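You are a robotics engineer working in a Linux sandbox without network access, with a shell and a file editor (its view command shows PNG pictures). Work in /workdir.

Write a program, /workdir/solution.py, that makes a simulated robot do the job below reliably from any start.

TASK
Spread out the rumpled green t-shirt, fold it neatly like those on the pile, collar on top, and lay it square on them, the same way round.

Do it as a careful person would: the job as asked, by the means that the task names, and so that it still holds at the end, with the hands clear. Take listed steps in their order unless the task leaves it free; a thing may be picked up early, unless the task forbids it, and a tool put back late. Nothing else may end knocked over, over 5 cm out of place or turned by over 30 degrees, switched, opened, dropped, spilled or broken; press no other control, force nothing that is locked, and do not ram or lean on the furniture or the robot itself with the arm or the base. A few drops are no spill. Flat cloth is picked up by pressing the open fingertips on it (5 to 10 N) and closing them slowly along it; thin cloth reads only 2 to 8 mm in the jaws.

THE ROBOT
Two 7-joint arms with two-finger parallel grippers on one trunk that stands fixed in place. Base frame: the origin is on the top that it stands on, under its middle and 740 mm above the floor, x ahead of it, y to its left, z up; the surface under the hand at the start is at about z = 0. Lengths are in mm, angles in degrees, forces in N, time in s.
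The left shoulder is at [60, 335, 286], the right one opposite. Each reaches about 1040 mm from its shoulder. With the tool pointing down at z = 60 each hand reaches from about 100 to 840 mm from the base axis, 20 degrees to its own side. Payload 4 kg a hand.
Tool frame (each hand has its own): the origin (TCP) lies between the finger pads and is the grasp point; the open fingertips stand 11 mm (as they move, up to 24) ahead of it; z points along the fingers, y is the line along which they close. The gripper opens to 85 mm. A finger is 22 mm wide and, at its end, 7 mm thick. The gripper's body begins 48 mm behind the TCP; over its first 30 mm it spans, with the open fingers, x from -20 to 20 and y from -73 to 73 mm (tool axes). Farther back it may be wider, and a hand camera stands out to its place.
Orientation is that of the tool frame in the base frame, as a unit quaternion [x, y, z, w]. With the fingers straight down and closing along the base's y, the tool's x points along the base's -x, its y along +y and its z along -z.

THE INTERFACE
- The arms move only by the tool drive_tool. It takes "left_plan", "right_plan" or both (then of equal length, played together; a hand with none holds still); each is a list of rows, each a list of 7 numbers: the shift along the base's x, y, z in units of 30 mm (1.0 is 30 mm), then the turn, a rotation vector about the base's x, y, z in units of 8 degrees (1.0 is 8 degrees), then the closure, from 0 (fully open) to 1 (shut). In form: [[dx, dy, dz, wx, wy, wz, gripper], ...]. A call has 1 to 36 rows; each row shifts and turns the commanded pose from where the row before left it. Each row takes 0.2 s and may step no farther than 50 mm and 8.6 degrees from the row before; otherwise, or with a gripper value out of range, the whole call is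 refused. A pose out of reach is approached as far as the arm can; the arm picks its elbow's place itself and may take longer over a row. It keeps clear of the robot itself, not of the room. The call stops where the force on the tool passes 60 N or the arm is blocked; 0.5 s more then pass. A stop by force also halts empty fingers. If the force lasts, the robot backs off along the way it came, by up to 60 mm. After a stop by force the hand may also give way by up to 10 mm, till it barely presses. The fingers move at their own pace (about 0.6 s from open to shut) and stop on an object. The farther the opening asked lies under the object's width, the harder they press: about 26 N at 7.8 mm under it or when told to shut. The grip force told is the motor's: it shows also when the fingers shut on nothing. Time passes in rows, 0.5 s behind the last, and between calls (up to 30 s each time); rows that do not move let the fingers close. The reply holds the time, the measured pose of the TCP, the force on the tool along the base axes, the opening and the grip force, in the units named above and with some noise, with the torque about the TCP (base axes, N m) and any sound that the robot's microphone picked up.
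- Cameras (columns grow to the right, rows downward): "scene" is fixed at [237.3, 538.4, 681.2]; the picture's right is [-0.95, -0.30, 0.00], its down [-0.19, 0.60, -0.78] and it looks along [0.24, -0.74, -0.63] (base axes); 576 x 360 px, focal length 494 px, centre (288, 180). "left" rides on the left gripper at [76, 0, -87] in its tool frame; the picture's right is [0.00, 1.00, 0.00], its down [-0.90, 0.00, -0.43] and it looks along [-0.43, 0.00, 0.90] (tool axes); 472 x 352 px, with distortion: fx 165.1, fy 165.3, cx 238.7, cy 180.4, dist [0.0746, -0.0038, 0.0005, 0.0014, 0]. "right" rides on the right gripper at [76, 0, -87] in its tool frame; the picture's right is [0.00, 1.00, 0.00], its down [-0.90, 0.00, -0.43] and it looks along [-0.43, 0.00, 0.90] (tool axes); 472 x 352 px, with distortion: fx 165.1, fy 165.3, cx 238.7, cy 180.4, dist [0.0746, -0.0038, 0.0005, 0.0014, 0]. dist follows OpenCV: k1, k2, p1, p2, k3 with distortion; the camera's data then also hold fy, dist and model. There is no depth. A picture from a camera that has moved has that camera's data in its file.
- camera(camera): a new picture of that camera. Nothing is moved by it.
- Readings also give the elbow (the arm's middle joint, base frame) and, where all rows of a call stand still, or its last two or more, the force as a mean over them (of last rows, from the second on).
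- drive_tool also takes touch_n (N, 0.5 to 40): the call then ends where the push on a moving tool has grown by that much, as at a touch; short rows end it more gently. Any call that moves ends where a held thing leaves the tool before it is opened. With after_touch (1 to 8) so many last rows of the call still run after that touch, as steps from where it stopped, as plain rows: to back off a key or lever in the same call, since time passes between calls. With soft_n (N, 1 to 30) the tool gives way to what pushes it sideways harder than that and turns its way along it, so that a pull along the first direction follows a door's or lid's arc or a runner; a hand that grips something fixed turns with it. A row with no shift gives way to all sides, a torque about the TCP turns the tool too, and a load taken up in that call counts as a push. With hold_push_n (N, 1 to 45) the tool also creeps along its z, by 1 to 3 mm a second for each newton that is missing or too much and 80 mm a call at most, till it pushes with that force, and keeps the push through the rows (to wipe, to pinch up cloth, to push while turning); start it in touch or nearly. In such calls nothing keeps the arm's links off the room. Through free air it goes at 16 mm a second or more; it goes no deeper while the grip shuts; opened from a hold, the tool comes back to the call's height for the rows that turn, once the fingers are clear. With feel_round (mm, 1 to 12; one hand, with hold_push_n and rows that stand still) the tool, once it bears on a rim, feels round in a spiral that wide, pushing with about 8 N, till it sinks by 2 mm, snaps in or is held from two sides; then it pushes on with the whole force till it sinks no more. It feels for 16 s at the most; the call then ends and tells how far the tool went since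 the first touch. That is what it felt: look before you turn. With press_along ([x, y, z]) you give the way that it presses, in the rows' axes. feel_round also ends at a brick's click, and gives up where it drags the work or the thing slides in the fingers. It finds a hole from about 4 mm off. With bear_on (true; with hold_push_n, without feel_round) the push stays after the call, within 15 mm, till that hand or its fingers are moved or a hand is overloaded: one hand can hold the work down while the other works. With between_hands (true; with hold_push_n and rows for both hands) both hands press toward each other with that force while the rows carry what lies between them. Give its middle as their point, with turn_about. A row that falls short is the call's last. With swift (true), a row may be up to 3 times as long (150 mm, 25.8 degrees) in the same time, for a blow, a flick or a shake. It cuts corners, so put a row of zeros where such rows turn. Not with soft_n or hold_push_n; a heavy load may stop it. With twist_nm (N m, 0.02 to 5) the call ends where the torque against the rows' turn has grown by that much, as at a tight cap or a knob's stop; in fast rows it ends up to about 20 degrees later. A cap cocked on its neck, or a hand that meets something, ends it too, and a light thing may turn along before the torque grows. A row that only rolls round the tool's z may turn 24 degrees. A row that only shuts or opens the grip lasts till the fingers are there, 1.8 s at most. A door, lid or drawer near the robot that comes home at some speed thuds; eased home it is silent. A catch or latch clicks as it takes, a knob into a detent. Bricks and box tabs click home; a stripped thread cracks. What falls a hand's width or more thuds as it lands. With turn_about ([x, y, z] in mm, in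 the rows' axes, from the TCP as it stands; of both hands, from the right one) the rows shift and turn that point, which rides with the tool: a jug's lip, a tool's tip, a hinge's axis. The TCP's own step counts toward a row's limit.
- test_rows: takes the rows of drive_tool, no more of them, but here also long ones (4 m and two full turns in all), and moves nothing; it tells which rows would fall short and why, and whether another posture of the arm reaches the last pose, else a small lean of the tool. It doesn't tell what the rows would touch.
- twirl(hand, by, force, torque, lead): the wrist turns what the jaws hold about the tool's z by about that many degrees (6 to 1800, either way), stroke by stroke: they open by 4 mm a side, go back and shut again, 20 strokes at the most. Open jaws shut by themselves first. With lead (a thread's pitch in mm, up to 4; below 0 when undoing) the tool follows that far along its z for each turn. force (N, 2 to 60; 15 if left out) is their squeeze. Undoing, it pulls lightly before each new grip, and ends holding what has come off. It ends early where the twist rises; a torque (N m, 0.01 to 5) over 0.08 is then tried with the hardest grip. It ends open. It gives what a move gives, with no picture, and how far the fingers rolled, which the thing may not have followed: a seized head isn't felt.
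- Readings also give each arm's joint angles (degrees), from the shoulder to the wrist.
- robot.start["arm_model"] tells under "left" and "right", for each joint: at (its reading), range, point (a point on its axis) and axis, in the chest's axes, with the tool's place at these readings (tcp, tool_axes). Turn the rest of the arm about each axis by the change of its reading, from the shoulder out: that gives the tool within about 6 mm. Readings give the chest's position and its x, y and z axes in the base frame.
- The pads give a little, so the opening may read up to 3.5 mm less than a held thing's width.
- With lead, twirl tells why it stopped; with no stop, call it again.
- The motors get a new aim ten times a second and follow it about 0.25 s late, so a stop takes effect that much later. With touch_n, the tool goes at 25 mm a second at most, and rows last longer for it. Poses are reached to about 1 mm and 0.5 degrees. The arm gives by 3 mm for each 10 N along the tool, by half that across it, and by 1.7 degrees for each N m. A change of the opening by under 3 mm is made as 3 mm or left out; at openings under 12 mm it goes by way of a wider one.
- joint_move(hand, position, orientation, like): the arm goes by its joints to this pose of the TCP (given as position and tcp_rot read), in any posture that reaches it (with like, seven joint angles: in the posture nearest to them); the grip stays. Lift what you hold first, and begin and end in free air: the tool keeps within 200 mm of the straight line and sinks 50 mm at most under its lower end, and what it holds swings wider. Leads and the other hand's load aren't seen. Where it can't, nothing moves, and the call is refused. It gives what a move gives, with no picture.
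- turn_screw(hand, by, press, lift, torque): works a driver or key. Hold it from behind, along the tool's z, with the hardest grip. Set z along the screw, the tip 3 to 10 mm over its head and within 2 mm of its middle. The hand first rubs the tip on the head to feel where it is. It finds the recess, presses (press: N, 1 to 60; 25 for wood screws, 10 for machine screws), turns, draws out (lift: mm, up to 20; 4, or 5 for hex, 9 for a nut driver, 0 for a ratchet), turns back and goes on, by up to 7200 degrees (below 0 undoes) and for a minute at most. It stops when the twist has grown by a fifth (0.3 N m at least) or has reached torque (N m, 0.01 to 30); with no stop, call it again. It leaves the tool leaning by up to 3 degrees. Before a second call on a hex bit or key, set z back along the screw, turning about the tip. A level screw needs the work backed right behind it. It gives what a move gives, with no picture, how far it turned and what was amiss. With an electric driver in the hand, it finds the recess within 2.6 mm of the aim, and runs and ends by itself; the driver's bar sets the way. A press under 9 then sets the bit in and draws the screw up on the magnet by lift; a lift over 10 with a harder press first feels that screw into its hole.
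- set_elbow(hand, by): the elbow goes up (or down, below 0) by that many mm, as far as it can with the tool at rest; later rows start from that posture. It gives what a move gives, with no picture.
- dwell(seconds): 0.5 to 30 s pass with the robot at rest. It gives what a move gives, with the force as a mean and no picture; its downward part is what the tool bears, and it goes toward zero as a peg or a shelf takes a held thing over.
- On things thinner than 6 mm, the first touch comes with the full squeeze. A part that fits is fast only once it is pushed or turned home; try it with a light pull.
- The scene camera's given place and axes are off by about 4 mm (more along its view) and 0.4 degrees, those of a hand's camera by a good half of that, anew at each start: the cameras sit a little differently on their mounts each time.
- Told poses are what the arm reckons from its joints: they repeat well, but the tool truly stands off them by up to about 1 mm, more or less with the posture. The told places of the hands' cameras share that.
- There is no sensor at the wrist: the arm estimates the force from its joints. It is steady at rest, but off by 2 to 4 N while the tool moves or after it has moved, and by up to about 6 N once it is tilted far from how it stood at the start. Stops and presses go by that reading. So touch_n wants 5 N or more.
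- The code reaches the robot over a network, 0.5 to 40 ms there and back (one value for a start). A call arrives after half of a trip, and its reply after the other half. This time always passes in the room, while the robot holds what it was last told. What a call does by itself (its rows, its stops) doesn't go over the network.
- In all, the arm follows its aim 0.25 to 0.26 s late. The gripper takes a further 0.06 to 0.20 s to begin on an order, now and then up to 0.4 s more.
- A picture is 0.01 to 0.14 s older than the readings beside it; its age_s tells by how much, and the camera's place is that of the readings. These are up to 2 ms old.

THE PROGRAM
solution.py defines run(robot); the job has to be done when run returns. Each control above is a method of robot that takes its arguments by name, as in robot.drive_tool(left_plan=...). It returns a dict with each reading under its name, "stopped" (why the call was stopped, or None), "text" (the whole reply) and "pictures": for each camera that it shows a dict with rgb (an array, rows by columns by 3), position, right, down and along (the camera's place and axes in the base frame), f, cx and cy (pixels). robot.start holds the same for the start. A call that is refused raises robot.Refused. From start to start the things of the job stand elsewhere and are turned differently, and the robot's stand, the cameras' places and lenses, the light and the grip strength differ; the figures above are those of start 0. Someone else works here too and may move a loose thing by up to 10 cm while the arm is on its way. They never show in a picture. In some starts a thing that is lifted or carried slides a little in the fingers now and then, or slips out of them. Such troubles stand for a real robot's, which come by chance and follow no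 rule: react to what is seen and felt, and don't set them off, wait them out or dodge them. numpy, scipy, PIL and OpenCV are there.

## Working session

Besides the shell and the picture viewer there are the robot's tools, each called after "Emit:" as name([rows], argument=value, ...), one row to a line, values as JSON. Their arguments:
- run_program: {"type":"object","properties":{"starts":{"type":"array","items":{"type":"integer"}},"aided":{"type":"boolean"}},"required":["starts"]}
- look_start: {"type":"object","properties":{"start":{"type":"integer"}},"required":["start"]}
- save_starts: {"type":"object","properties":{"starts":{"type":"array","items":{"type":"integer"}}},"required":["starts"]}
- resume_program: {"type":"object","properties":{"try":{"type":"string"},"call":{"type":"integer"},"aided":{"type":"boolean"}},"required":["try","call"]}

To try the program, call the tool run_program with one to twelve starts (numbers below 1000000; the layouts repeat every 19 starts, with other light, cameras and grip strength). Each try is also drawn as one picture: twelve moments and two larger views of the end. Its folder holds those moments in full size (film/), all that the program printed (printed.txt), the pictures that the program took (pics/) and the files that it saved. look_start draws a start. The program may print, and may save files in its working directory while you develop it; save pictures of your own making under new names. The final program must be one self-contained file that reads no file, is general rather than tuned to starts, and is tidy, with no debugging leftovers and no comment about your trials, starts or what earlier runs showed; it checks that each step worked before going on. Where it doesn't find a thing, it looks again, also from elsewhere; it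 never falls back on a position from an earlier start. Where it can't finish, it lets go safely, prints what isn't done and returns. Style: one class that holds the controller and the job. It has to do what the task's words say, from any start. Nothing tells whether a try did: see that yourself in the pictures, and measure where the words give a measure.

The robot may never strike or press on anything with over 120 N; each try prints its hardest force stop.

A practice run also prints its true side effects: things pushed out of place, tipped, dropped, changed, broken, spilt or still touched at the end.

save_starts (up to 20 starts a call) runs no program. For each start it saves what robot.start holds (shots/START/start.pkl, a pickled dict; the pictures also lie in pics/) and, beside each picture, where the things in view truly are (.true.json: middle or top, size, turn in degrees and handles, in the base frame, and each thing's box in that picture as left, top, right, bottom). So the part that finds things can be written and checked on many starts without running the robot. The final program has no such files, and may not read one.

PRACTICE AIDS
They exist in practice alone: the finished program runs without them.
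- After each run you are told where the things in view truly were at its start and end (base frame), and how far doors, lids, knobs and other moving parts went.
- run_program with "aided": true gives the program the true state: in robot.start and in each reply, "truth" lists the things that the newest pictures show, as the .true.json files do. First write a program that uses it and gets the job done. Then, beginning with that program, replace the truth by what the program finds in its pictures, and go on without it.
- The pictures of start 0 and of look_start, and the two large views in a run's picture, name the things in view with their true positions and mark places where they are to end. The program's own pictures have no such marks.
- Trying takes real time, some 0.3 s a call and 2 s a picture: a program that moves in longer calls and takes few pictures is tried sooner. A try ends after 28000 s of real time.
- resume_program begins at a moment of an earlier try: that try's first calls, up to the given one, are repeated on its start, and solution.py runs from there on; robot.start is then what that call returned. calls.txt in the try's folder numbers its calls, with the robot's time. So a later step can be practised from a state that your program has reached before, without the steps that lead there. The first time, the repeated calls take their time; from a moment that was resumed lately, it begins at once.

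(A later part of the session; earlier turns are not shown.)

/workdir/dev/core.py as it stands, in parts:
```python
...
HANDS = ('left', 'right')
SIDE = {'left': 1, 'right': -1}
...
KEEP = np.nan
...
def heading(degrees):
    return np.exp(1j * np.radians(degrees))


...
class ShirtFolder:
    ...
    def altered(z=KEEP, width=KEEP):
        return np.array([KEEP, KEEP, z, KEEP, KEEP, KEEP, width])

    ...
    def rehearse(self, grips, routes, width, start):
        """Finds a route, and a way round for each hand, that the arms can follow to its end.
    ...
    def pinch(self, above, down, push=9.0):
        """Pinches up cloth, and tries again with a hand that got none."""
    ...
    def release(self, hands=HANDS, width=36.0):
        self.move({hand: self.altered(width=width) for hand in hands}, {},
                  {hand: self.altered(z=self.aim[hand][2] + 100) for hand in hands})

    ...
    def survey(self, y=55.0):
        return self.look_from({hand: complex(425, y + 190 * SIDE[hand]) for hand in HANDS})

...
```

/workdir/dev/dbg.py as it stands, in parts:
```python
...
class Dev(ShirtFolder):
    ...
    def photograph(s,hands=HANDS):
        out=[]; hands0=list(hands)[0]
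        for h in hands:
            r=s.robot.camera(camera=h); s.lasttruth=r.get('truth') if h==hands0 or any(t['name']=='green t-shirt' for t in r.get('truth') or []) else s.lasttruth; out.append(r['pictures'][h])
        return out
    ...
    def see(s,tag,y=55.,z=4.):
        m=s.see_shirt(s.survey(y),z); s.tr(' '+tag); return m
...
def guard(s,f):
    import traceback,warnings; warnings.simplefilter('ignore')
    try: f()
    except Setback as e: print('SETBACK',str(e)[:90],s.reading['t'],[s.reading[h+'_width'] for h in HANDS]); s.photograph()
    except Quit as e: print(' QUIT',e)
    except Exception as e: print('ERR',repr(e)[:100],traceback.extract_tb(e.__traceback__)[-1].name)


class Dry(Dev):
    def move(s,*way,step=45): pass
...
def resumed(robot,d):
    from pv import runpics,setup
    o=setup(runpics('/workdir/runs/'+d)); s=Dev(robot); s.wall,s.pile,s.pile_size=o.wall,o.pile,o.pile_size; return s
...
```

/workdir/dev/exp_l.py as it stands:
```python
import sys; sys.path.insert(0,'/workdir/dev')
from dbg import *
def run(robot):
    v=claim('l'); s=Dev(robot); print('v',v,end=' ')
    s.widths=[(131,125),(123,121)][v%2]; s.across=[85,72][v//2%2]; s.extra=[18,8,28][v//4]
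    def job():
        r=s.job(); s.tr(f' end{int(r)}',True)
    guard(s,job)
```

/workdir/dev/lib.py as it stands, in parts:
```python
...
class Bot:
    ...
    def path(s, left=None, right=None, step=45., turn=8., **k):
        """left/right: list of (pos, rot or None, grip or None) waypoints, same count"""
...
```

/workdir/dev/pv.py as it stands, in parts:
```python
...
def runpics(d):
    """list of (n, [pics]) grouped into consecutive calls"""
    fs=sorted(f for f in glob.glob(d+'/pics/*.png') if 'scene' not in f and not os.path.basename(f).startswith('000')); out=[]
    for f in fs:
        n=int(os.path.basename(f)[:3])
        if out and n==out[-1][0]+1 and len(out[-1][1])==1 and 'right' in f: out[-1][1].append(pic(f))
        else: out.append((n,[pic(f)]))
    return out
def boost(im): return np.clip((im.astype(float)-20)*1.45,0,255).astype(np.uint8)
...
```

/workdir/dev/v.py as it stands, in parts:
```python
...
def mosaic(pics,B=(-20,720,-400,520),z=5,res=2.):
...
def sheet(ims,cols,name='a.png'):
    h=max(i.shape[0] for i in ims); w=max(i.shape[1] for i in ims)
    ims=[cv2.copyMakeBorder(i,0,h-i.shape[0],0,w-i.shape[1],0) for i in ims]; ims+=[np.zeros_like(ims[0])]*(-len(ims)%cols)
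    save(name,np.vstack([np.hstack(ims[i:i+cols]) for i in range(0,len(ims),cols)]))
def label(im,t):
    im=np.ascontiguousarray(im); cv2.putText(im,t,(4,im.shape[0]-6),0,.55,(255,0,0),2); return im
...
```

View /workdir/dev/a.png

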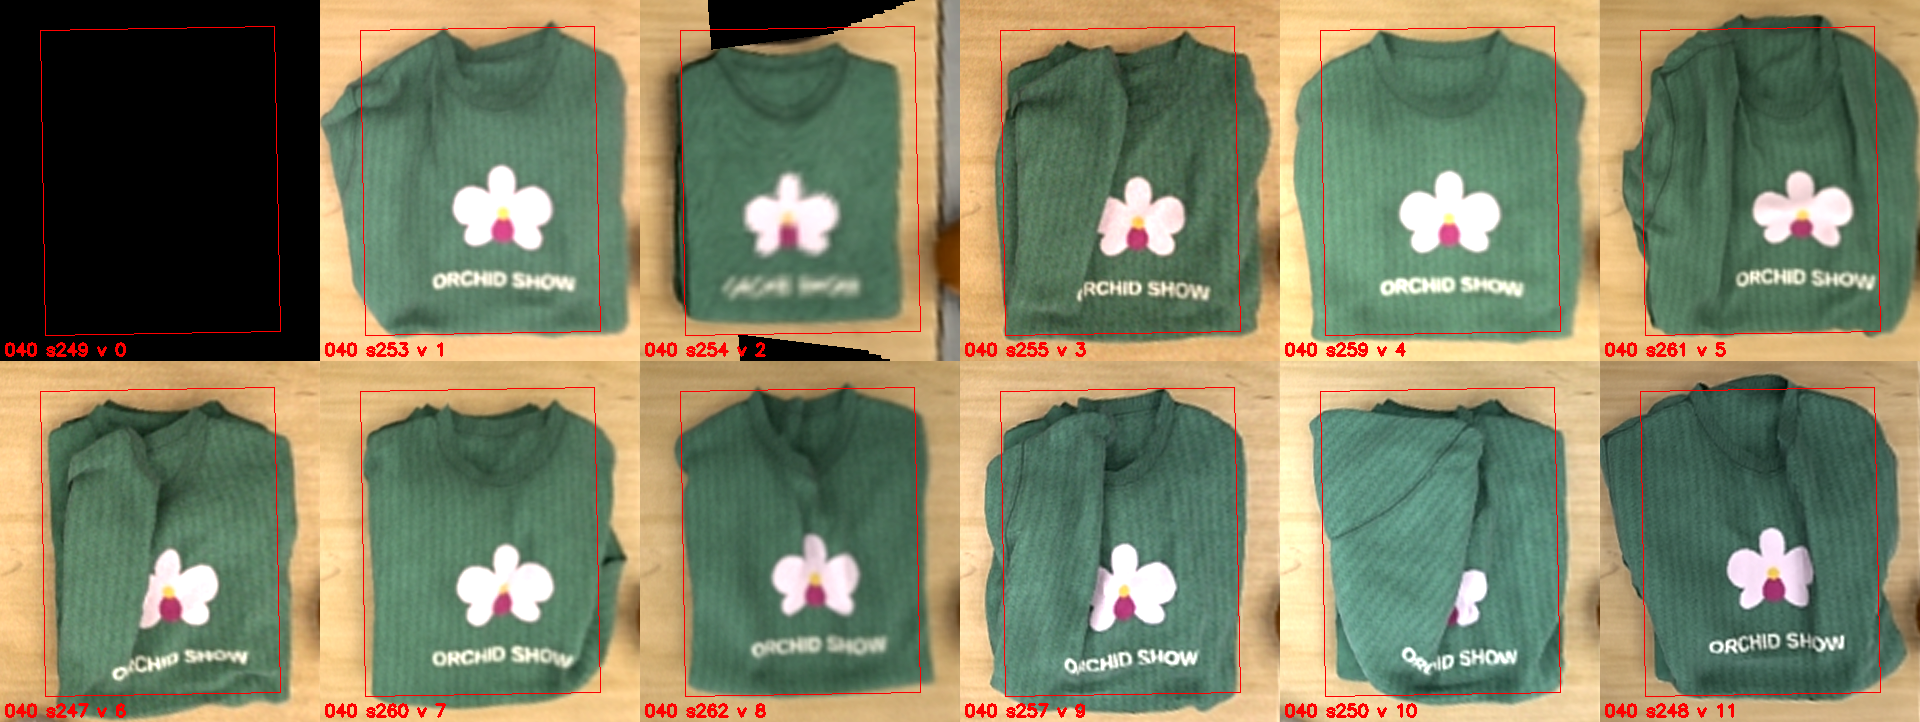

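```bash
cd /workdir/dev; ls ../runs/040_start257/pics | tail -12; python - <<'E'
from pv import *
ims=[]
for st in (253,255,259,261,247,260,262,257,250,248):
    L=runpics(f'/workdir/runs/040_start{st}')
    B=(-20,760,-230,250)
    ims.append(label(boost(mosaic(L[-4][1],B,z=10,res=1.6)),f's{st}'))
sheet(ims,5)
E
```

```text
075_right.json
075_right.png
083_scene.json
083_scene.png
085_left.json
085_left.png
086_right.json
086_right.png
091_left.json
091_left.png
092_right.json
092_right.png
```

View /workdir/dev/a.png

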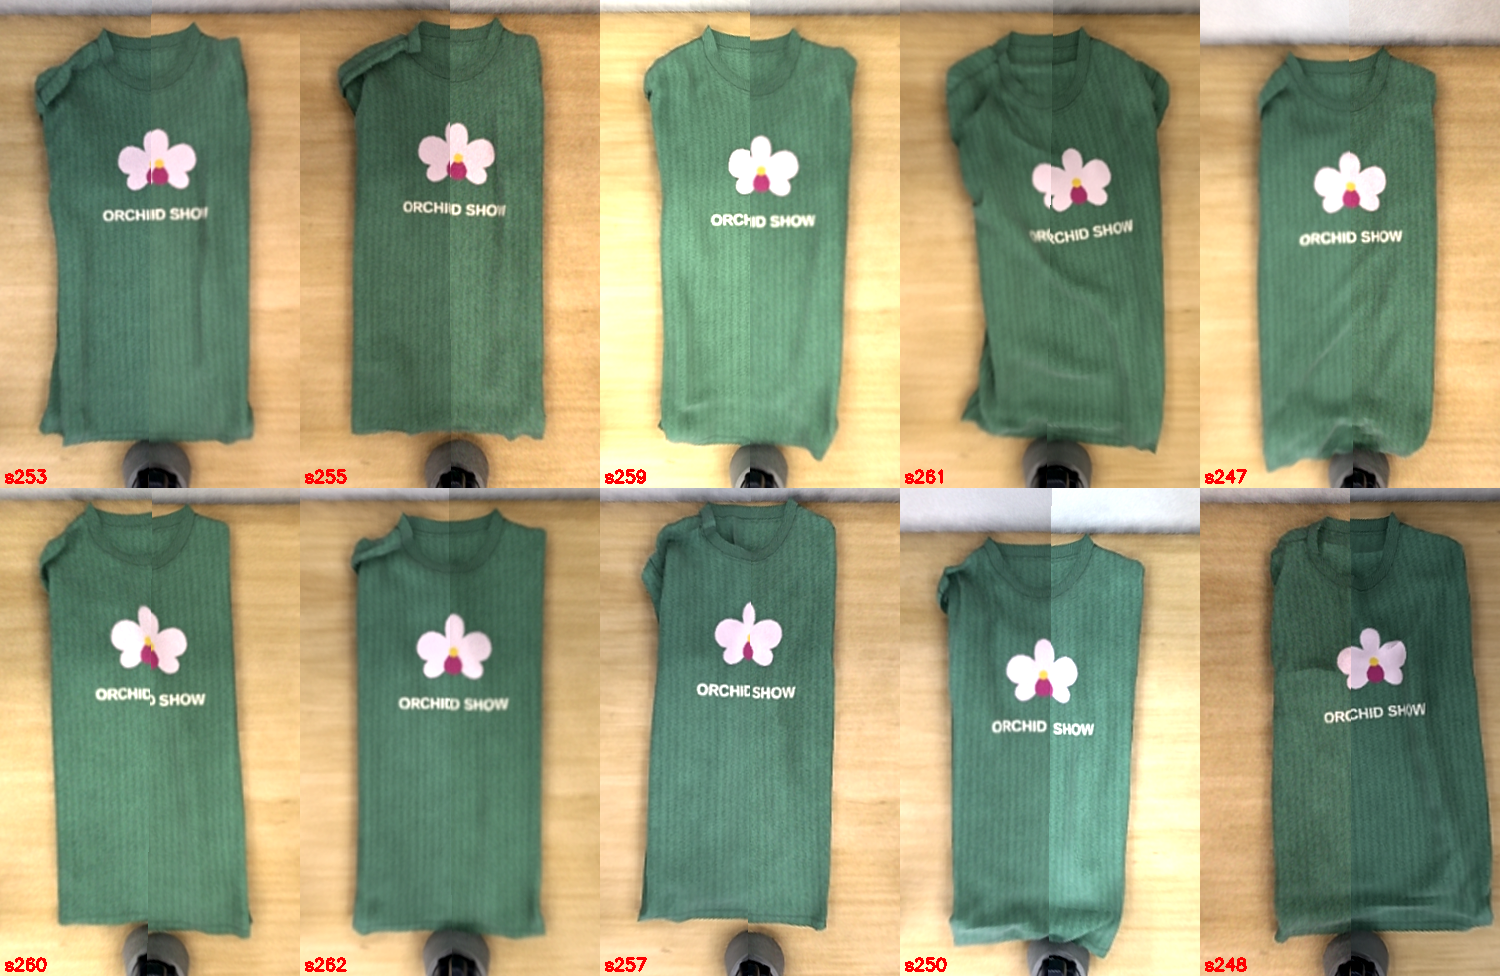

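```bash
cd /workdir/dev; python - <<'E'
from pv import *
ims=[]
for st in (260,262,257,250,259,255):
    L=runpics(f'/workdir/runs/040_start{st}')
    for p,n in zip(L[-2][1],'LR'):
        ims.append(label(boost(p['rgb']),f's{st}{n}'))
    print(st,[ (np.round(p['position']).tolist(),np.round(p['along'],2).tolist(),np.round(p['right'],2).tolist()) for p in L[-2][1]])
sheet(ims,4)
E
```

```text
260 [([508.0, -386.0, 526.0], [0.58, -0.61, -0.54], [-0.69, -0.02, -0.72]), ([525.0, -491.0, 533.0], [0.44, -0.28, -0.85], [0.82, 0.51, 0.25])]
262 [([498.0, -384.0, 501.0], [0.64, -0.67, -0.38], [-0.44, 0.08, -0.89]), ([513.0, -503.0, 526.0], [0.54, -0.19, -0.82], [0.6, 0.77, 0.21])]
257 [([508.0, -378.0, 531.0], [0.59, -0.59, -0.55], [-0.68, -0.0, -0.73]), ([527.0, -494.0, 534.0], [0.45, -0.32, -0.83], [0.83, 0.5, 0.25])]
250 [([453.0, -442.0, 513.0], [0.64, -0.65, -0.41], [-0.59, -0.06, -0.81]), ([478.0, -532.0, 532.0], [0.42, -0.32, -0.85], [0.79, 0.59, 0.17])]
259 [([552.0, -339.0, 556.0], [0.3, -0.57, -0.76], [-0.95, -0.17, -0.24]), ([565.0, -517.0, 532.0], [0.23, -0.47, -0.85], [0.97, 0.03, 0.25])]
255 [([548.0, -352.0, 552.0], [0.33, -0.6, -0.73], [-0.94, -0.2, -0.27]), ([567.0, -507.0, 535.0], [0.24, -0.43, -0.87], [0.97, 0.03, 0.26])]
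```

View /workdir/dev/a.png

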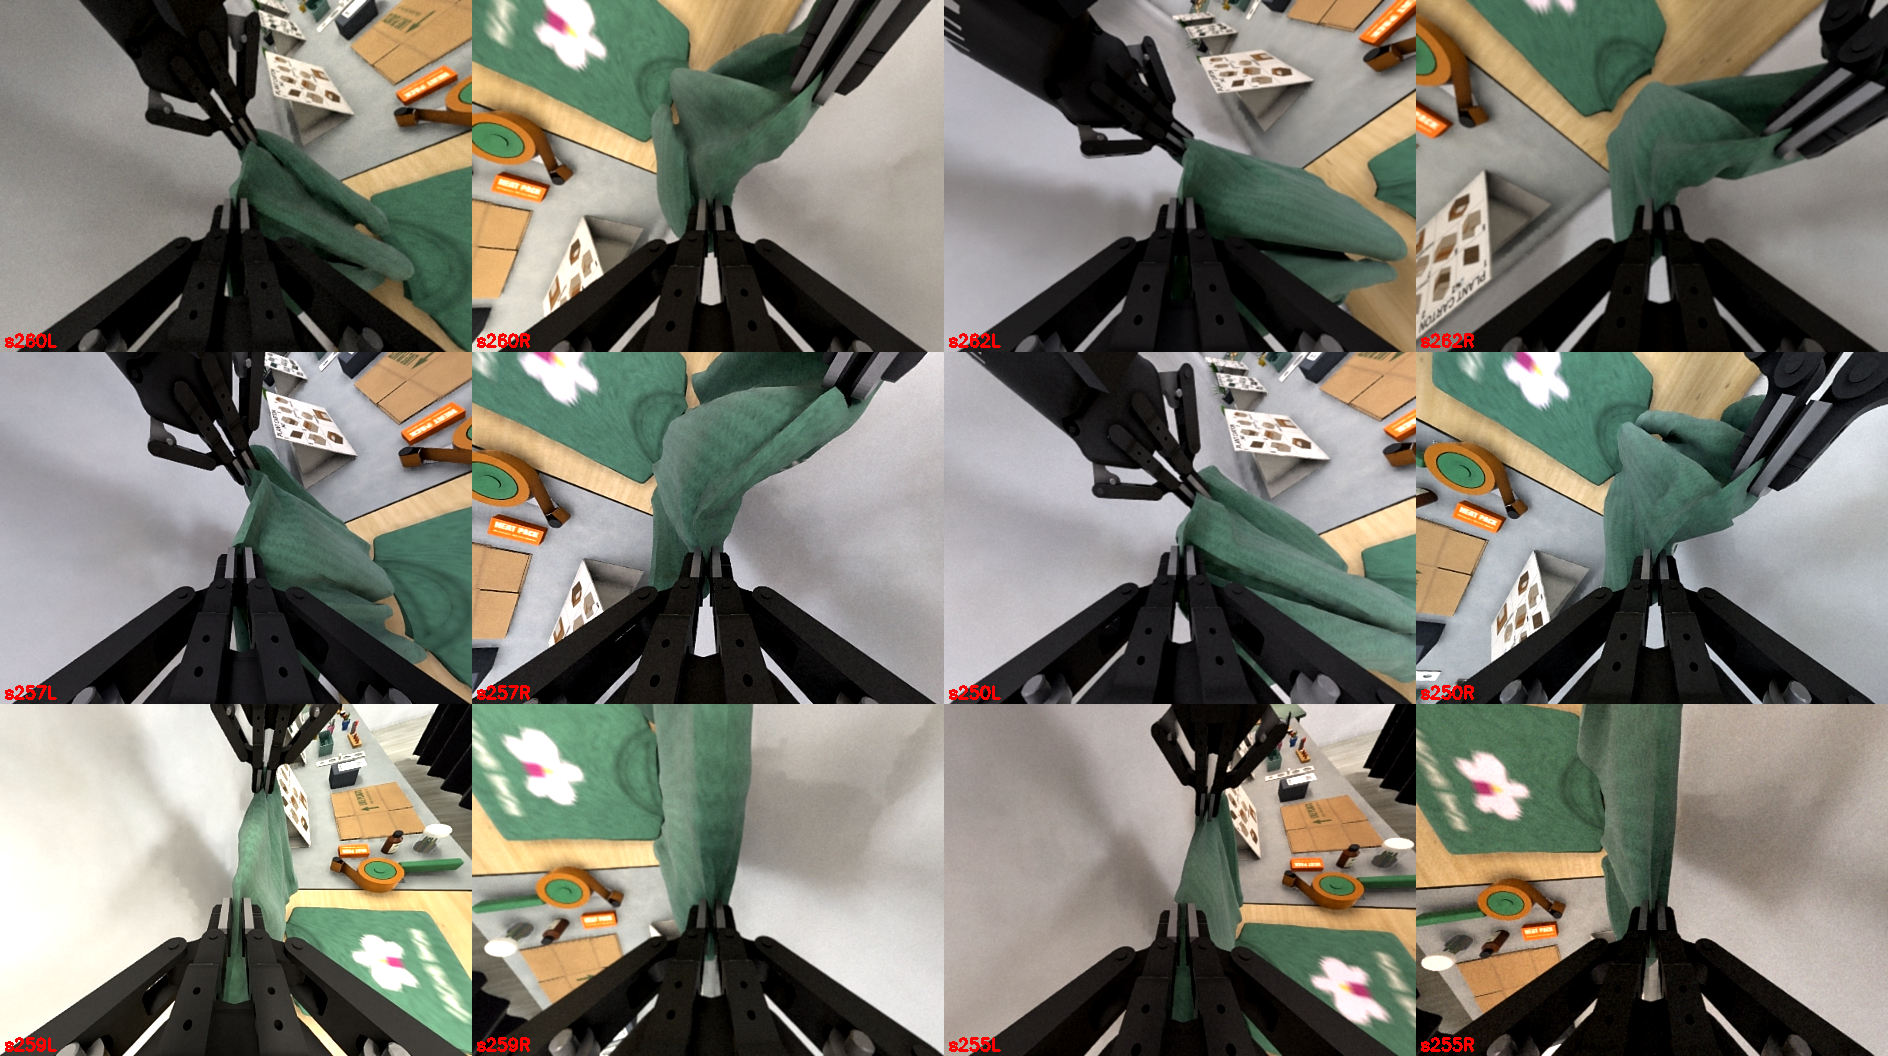

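```bash
cd /workdir/dev
python - <<'E'
from pv import *
ims=[]
for st in (247,248,249,253,255,257,259,260):
    L=runpics(f'/workdir/runs/040_start{st}')
    B=(380,760,-60,420)
    for i in (2,3):
        ims.append(label(boost(mosaic(L[i][1][:1],B,z=10,res=1.1)),f's{st} {i}'))
sheet(ims,4)
E
```

```text
(no output)
```

View /workdir/dev/a.png

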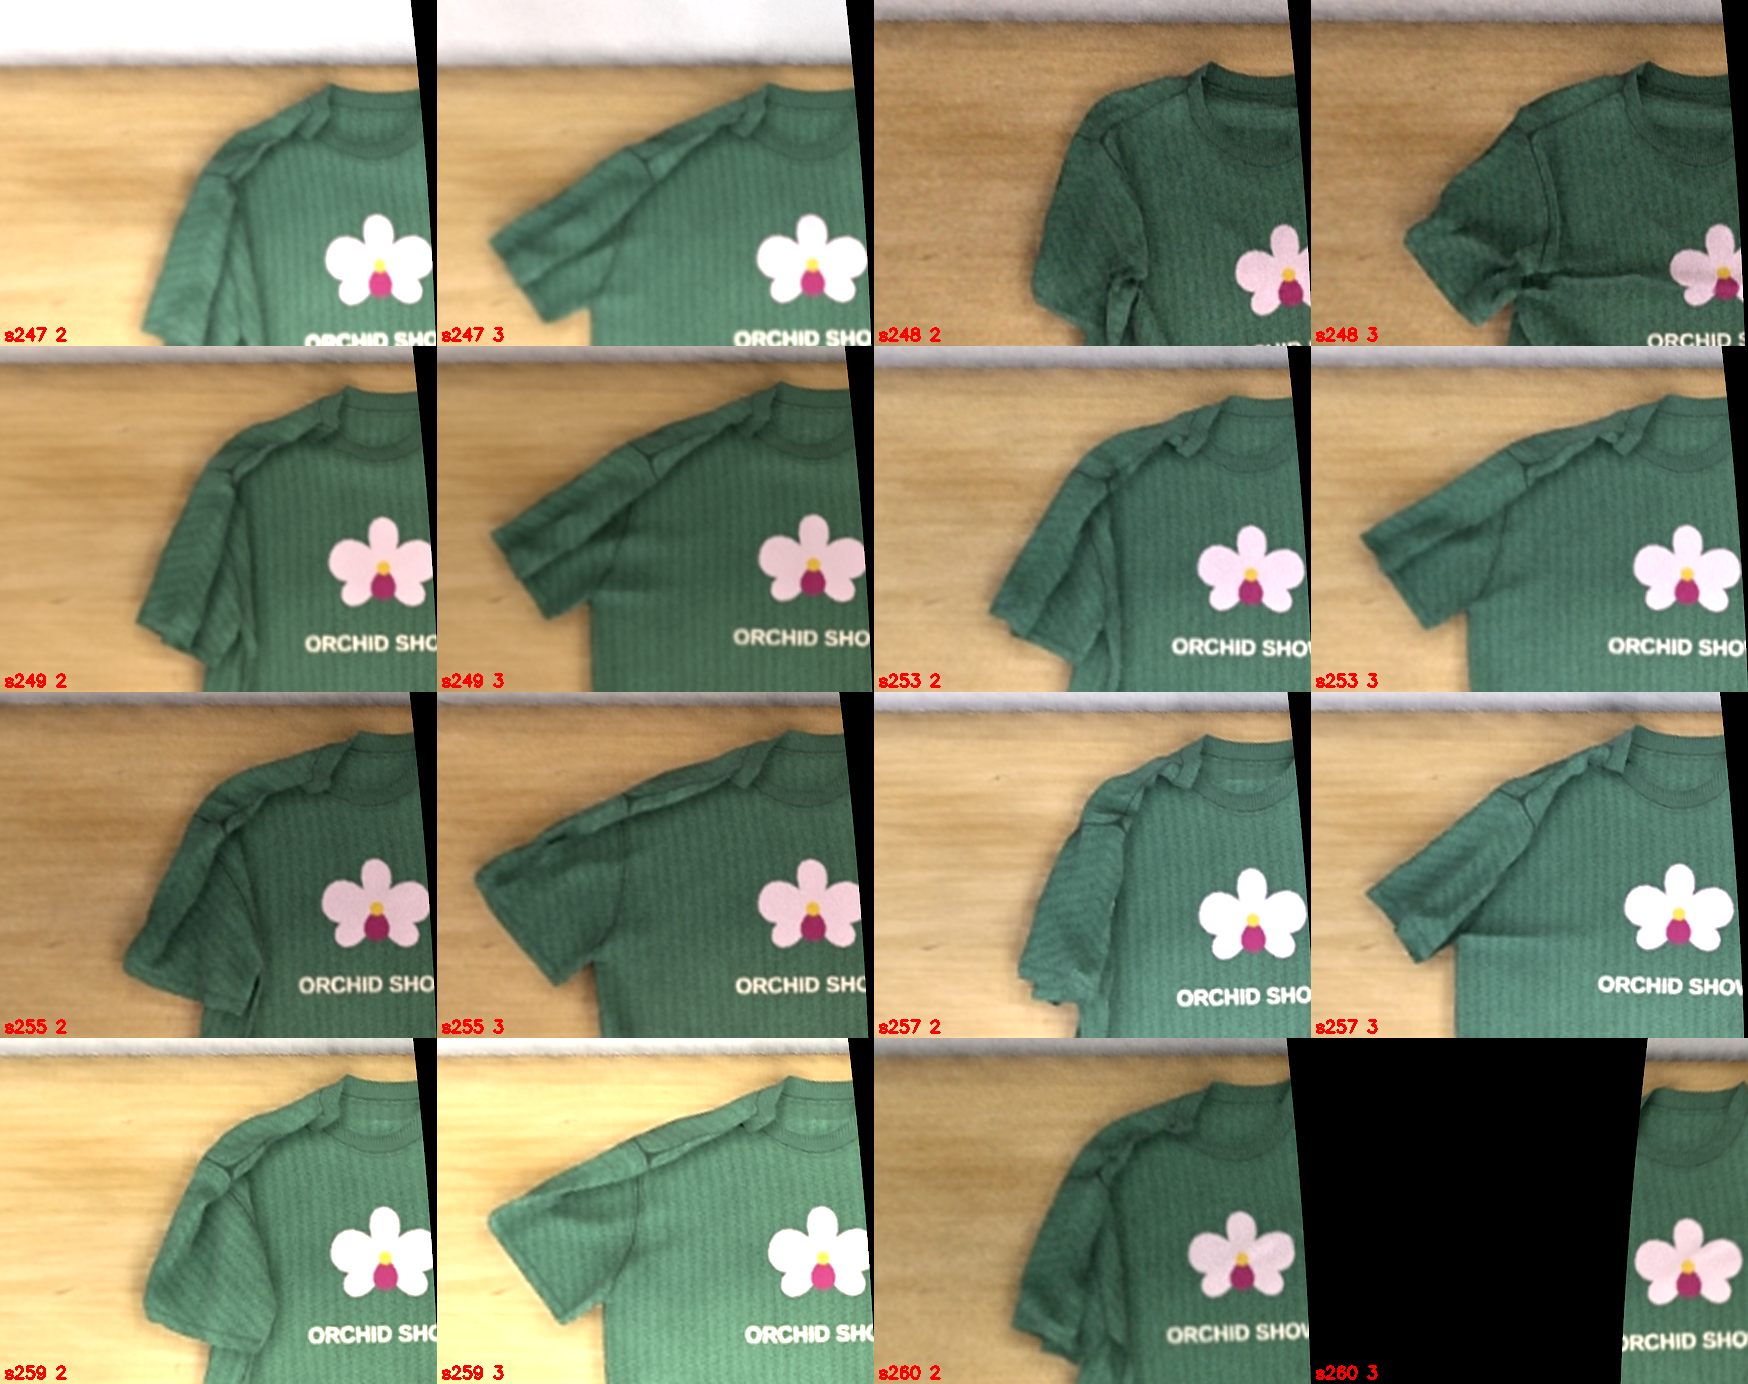

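```bash
cd /workdir/dev
for r in 036 037; do for d in ../runs/${r}_start*; do echo "$(basename $d) $(head -c 4 $d/printed.txt) $(tr '\n' ' ' < $d/printed.txt | grep -o 'p [0-9.]* [0-9.]*[^p]*end.*')"; done | sort -k3 -n | cut -c1-120; done; grep -n "across\|widths" exp_l.py; sed -n '58,70p' ../runs/040_start262/calls.txt | cut -c1-110
```

```text
036_start193 v 0  p 7.7 6.5 end0 t164 o0.32 z78| [[475, -379], [160, -411], [164, -672], [501, -678]]
036_start190 v 1  p 6.5 6.8 end0 t149 o0.31 z83| [[471, -338], [151, -382], [161, -630], [479, -655]]
036_start192 v 2  p 8.4 6.4 end1 t161 o0.29 z84| [[519, -360], [208, -362], [216, -633], [547, -627]]
036_start206 v 3  
036_start191 v 4  p 5.5 7.4 end1 t156 o0.31 z81| [[518, -324], [211, -372], [212, -628], [535, -637]]
036_start199 v 5  p 7.7 6.6 end1 t151 o0.3 z80| [[555, -259], [211, -273], [223, -524], [537, -542]]
036_start198 v 6  p 6.4 8.0 end0 t148 o0.31 z86| [[528, -358], [206, -369], [213, -608], [517, -699]]
036_start195 v 7  p 5.2 6.3 end1 t156 o0.27 z85| [[509, -404], [217, -426], [216, -675], [543, -672]]
036_start200 v 8  p 4.4 5.6 end0 t154 o0.32 z81| [[539, -351], [201, -361], [221, -632], [548, -639]]
036_start208 v 9  p 4.4 8.8 end1 t171 o0.29 z92| [[518, -414], [213, -426], [223, -685], [542, -694]]
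036_start203 v 10 p 7.5 5.1 end1 t153 o0.3 z80| [[534, -350], [216, -362], [211, -632], [539, -637]]
036_start194 v 11 p 5.9 4.3 end1 t160 o0.28 z85| [[224, -263], [218, -519], [548, -548], [537, -285]]
037_start216 v 0  p 4.8 6.0 end0 t154 o0.31 z87| [[512, -366], [216, -361], [219, -643], [520, -672]]
037_start209 v 1  p 8.0 7.6 end1 t154 o0.3 z84| [[484, -362], [162, -364], [168, -640], [499, -642]]
037_start225 v 2  p 6.4 5.2 end1 t151 o0.28 z90| [[459, -320], [163, -313], [179, -589], [491, -575]]
037_start210 v 3  p 6.4 8.0 end1 t149 o0.3 z88| [[530, -381], [222, -350], [218, -652], [544, -639]]
037_start224 v 4  p 8.9 7.3 end1 t159 o0.31 z81| [[536, -351], [214, -336], [216, -639], [525, -654]]
037_start219 v 5  p 7.9 6.5 end0 t159 o0.31 z85| [[521, -366], [213, -355], [225, -652], [542, -655]]
037_start215 v 6  p 7.9 7.9 end0 t152 o0.33 z86| [[525, -338], [211, -349], [215, -651], [531, -650]]
037_start227 v 7  p 8.0 8.0 end1 t166 o0.33 z89| [[521, -398], [212, -388], [218, -697], [531, -700]]
037_start217 v 8  
037_start223 v 9  p 4.4 7.2 end1 t146 o0.31 z89| [[512, -346], [208, -355], [217, -641], [535, -647]]
037_start221 v 10 p 7.5 3.2 end0 t150 o0.32 z84| [[221, -348], [228, -611], [535, -684], [540, -370]]
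037_start211 v 11 p 4.1 6.8 end0 t154 o0.31 z102| [[513, -295], [217, -394], [220, -645], [542, -635]]
5:    s.widths=[(131,125),(123,121)][v%2]; s.across=[85,72][v//2%2]; s.extra=[18,8,28][v//4]
58 126.1 s drive_tool
59 126.1 s camera
60 126.1 s camera
61 126.3 s test_rows
62 130.8 s drive_tool
63 132.5 s drive_tool
64 140.6 s drive_tool
65 145.0 s drive_tool
66 145.0 s camera
67 149.8 s drive_tool
68 149.9 s camera
69 149.9 s camera
70 154.2 s drive_tool
```

```bash
cd /workdir; cat > solution.py <<'E'
import sys; sys.path.insert(0,'/workdir/dev')
from dbg import *
def run(robot):
    s=resumed(robot,'040_start262'); o=720-1j; a=heading(-1)
    def job():
        for L,push,w in ((-367,16,55),(-470,28,55),(-250,16,84),(-560,28,84)):
            grips={h:(o+a*complex(L,sd*88),1j*a,12j*sd) for h,sd in SIDE.items()}
            way=s.rehearse(grips,[[{h:(g[0],75,0,g[2]) for h,g in grips.items()}]],w,36)
            print(L,push,w,end=''); s.pinch(*way[:2],push); print(' z',[s.reading[h+'_position'][2] for h in HANDS],end='')
            s.move(way[2],{},{}); print(' up',[s.reading[h+'_width'] for h in HANDS]); s.photograph()
            s.move({h:s.altered(z=42) for h in HANDS}); s.release()
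        s.see('end')
    guard(s,job)
E
```

```text
(no output)
```

Emit:
resume_program(try="040_start262", call=60, aided=true)

```text
start 262: the program ran to its end; ended at 208 s after 31 calls; force stops 0; side effects: none; picture: runs/041_start262/film.png
truly, at the start (base frame, mm): green t-shirt middle [364.0, -3.0, 9.0], its own corners (two of the hem, then the upper outer ends) [[315.0, -141.0, 10.0], [463.0, -74.0, 38.0], [478.0, -262.0, 1.0], [273.0, -44.0, 7.0]], the middle of its top edge [563.0, 113.0, 2.0], 39% lying open; folded green t-shirt middle [395.0, -491.0, 29.0], turned -89.0 degrees; folded green t-shirt middle [413.0, -498.0, 9.0], turned -91.0 degrees
truly, at the end (base frame, mm): green t-shirt middle [396.0, 12.0, 10.0], its own corners (two of the hem, then the upper outer ends) [[113.0, 85.0, 2.0], [104.0, -55.0, 2.0], [526.0, 37.0, 5.0], [529.0, 4.0, 1.0]], the middle of its top edge [647.0, 12.0, 2.0], 46% lying open; folded green t-shirt middle [395.0, -491.0, 29.0], turned -89.0 degrees
-367 16 55 p 6.8 7.2 z [29.4, 29.4] up [5.0, 6.8]
-470 28 55 p 7.2 7.6 z [28.3, 28.5] up [4.7, 7.2]
-250 16 84 p 87.8 87.8ERR Refused('-0.05882352941176472 is not a number from 0 to 1') _answer
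```

```bash
cd /workdir/dev; python - <<'E'
from pv import *
ims=[]
for st in (260,262,257,259,255,253):
    f=sorted(glob.glob(f'/workdir/runs/040_start{st}/pics/*scene.png'))[-1]
    ims.append(label(boost(cv2.imread(f)[...,::-1]),f's{st}'))
sheet(ims,3)
E
tail -12 ../runs/041_start262/calls.txt
```

```text
79 160.2 s drive_tool
80 161.9 s drive_tool
81 162.0 s test_rows
82 164.1 s drive_tool
83 166.4 s drive_tool
84 168.6 s drive_tool
85 170.8 s drive_tool
86 172.5 s drive_tool
87 174.2 s drive_tool
88 175.9 s drive_tool
89 206.8 s drive_tool
90 208.2 s drive_tool
```

View /workdir/dev/a.png

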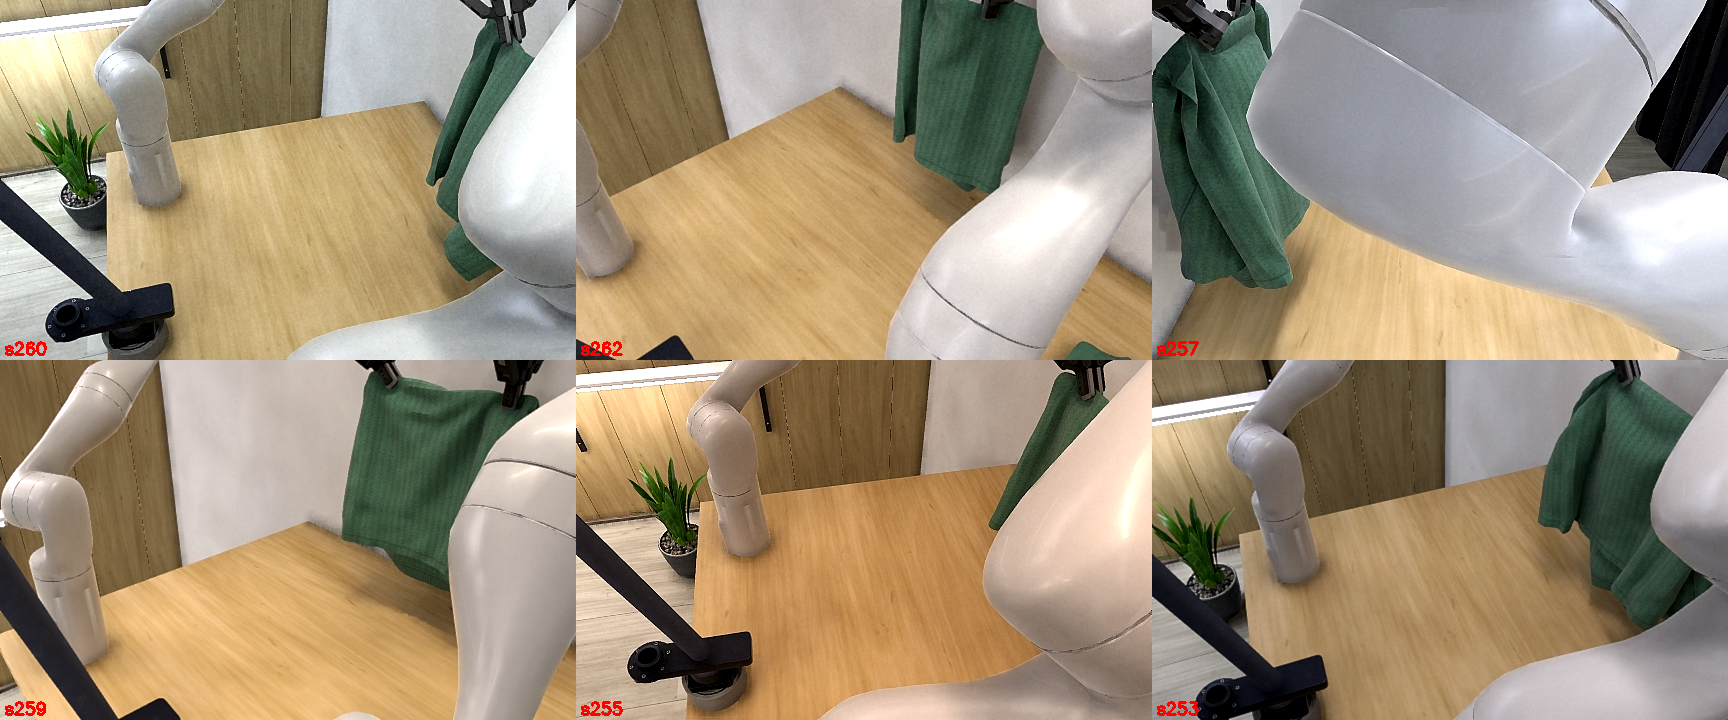

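```bash
cd /workdir; cat > solution.py <<'E'
import sys; sys.path.insert(0,'/workdir/dev')
from dbg import *
def run(robot):
    s=resumed(robot,'040_start262'); a=heading(-1)
    def corners():
        s.photograph(); return np.array([t for t in s.lasttruth if t['name']=='green t-shirt'][0]['own_corners'])
    def job():
        c=corners(); print(c.tolist())
        for push,w in ((9,55),(25,55)):
            grips={h:(complex(c[i,0]+36,c[i,1]+sd*16),1j*a,12j*sd+15) for i,(h,sd) in enumerate(SIDE.items())}
            way=s.rehearse(grips,[[{h:(g[0]+60,190,0,g[2]) for h,g in grips.items()}]],w,36)
            print(push,w,[g[0] for g in grips.values()],end=''); s.pinch(*way[:2],push)
            s.move(way[2],{},{}); print(' up',[s.reading[h+'_width'] for h in HANDS],corners()[:2].tolist())
            s.move({h:p+[0,0,10,0,0,0,KEEP] for h,p in way[1].items()}); s.release()
            if push==9: s.survey(); c=corners(); print(c[:2].tolist())
    guard(s,job)
E
```

```text
(no output)
```

Emit:
resume_program(try="040_start262", call=60, aided=true)

```text
start 262: the program ran to its end; ended at 178 s after 29 calls; force stops 0; side effects: none; picture: runs/042_start262/film.png
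truly, at the start (base frame, mm): green t-shirt middle [364.0, -3.0, 9.0], its own corners (two of the hem, then the upper outer ends) [[315.0, -141.0, 10.0], [463.0, -74.0, 38.0], [478.0, -262.0, 1.0], [273.0, -44.0, 7.0]], the middle of its top edge [563.0, 113.0, 2.0], 39% lying open; folded green t-shirt middle [395.0, -491.0, 29.0], turned -89.0 degrees; folded green t-shirt middle [413.0, -498.0, 9.0], turned -91.0 degrees
truly, at the end (base frame, mm): green t-shirt middle [381.0, 12.0, 8.0], its own corners (two of the hem, then the upper outer ends) [[98.0, 87.0, 2.0], [82.0, -81.0, 1.0], [559.0, 34.0, 6.0], [559.0, -3.0, 1.0]], the middle of its top edge [681.0, 12.0, 2.0], 52% lying open
[[56.0, 87.0, 2.0], [49.0, -66.0, 2.0], [590.0, 36.0, 6.0], [590.0, 0.0, 1.0]]
9 55 [(92+103j), (85-82j)] p 6.5 6.8 up [4.7, 6.1] [[132.0, 62.0, 151.0], [127.0, -49.0, 151.0]]
[[78.0, 84.0, 2.0], [72.0, -68.0, 2.0]]
 RS725 55 [(114+100j), (108-84j)] p 8.6 7.9 up [7.9, 6.5] [[165.0, 64.0, 149.0], [138.0, -54.0, 136.0]]
```

```bash
cd /workdir/dev
cat exp_j.py | head -50; for d in ../runs/031_start*; do echo "$(basename $d) $(head -c 5 $d/printed.txt) $(grep -c ' w ' $d/printed.txt)"; done | tr '\n' ';'
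```

```text
import sys; sys.path.insert(0,'/workdir/dev')
from dbg import *
def run(robot):
    v=claim('j'); s=Dev(robot); print('v',v,end=' ')
    def job():
        m=s.see_shirt(s.look_round())[0]
        tw=[(0,-100,-70,-35,-20),(0,-110,-100,-30,0),(0,-90,-40,-40,-60),(0,-45,-45,-45,-110)][v] if v<4 else (0,-45,-45,-45,-25)
        s.twist={'left':tw,'right':(0,)*5}; s.flap_own=[-86+165j,-78+165j][v%2]
        s.relay(m); m,f=frame(s,'lay'); s.swing_out(m,f,1); m,f=frame(s,'slv'); P=lambda z:f[0]+f[1]*z
        own=(MAP[m]-f[0])/f[1]
        if 4<=v<8:
            e=own.real[abs(own.imag-115)<6].max(); print(f' e{e:.0f}',end='')
            s.wipe('left',P(e-16+110j),P(e+38+131j),[3,6][v//2%2]); m,f=frame(s,'wipe')
        if v>=8:
            G={}
            for h,sd in SIDE.items():
                lat=[270,300][v%2]; e=own.real[abs(own.imag-sd*lat)<6].max(); g=complex(e-44,sd*lat); G[h]=(P(g),f[1]*complex(-.4,sd*.9),g)
            s.twist={'left':(0,)*5,'right':(0,)*5}; s.taut=[1.02,1.05][v//2%2]; s.hang_and_lay(G); m,f=frame(s,'lay2')
        ex=[5,15,25][v%3]
        s.fold_under(f,1,extra=ex); m,f=frame(s,'L')
        s.fold_under(f,-1,extra=ex); m,f=frame(s,'R')
        s.stack(f,width=[40,50,60][v//4]); s.look_from({'left':400+300j}); s.look_from({'right':complex(425,s.pile[0].imag)}); s.tr('end',True)
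    guard(s,job)
031_start0 v 11  0;031_start1 v 3   0;031_start12 v 5   0;031_start16 v 7   0;031_start18 v 2   0;031_start2 v 0   0;031_start3 v 1   0;031_start4 v 9   0;031_start5 v 6   0;031_start6 v 10  0;031_start7 v 4   0;031_start9 v 8   0;
```

```bash
cd /workdir/dev; grep -n "def wipe" -A14 core_031.py; python - <<'E'
from pv import *
ims=[]
for i in (3,4):
  for st in (7,12,5,16):
    L=runpics(f'/workdir/runs/031_start{st}')
    B=(400,760,-60,400)
    ims.append(label(boost(mosaic([p for p in L[i][1]],B,z=10,res=1.2)),f's{st} {i}'))
sheet(ims,4)
E
```

```text
693:    def wipe(self, hand, start, end, push=5, width=60):
694-        """Draws the open fingertips over the cloth."""
695-        way = self.rehearse({hand: (start, end - start, -22)}, [[{hand: (end, 30, 0, -22)}]], width, 36)
696-        self.move(*way[:2])
697-        self.press([hand], push)
698-        rows = int(abs(end - start) / 10)
699-        self.drive(hold_push_n=push, press_along=[0, 0, -1], **{
700-            hand + '_plan': [[*pairs((end - start) / rows / 30).tolist(), 0, 0, 0, 0, 1 - width / 85]] * rows})
701-        self.take_over(hand)
702-        self.move({hand: self.altered(z=120)})
```

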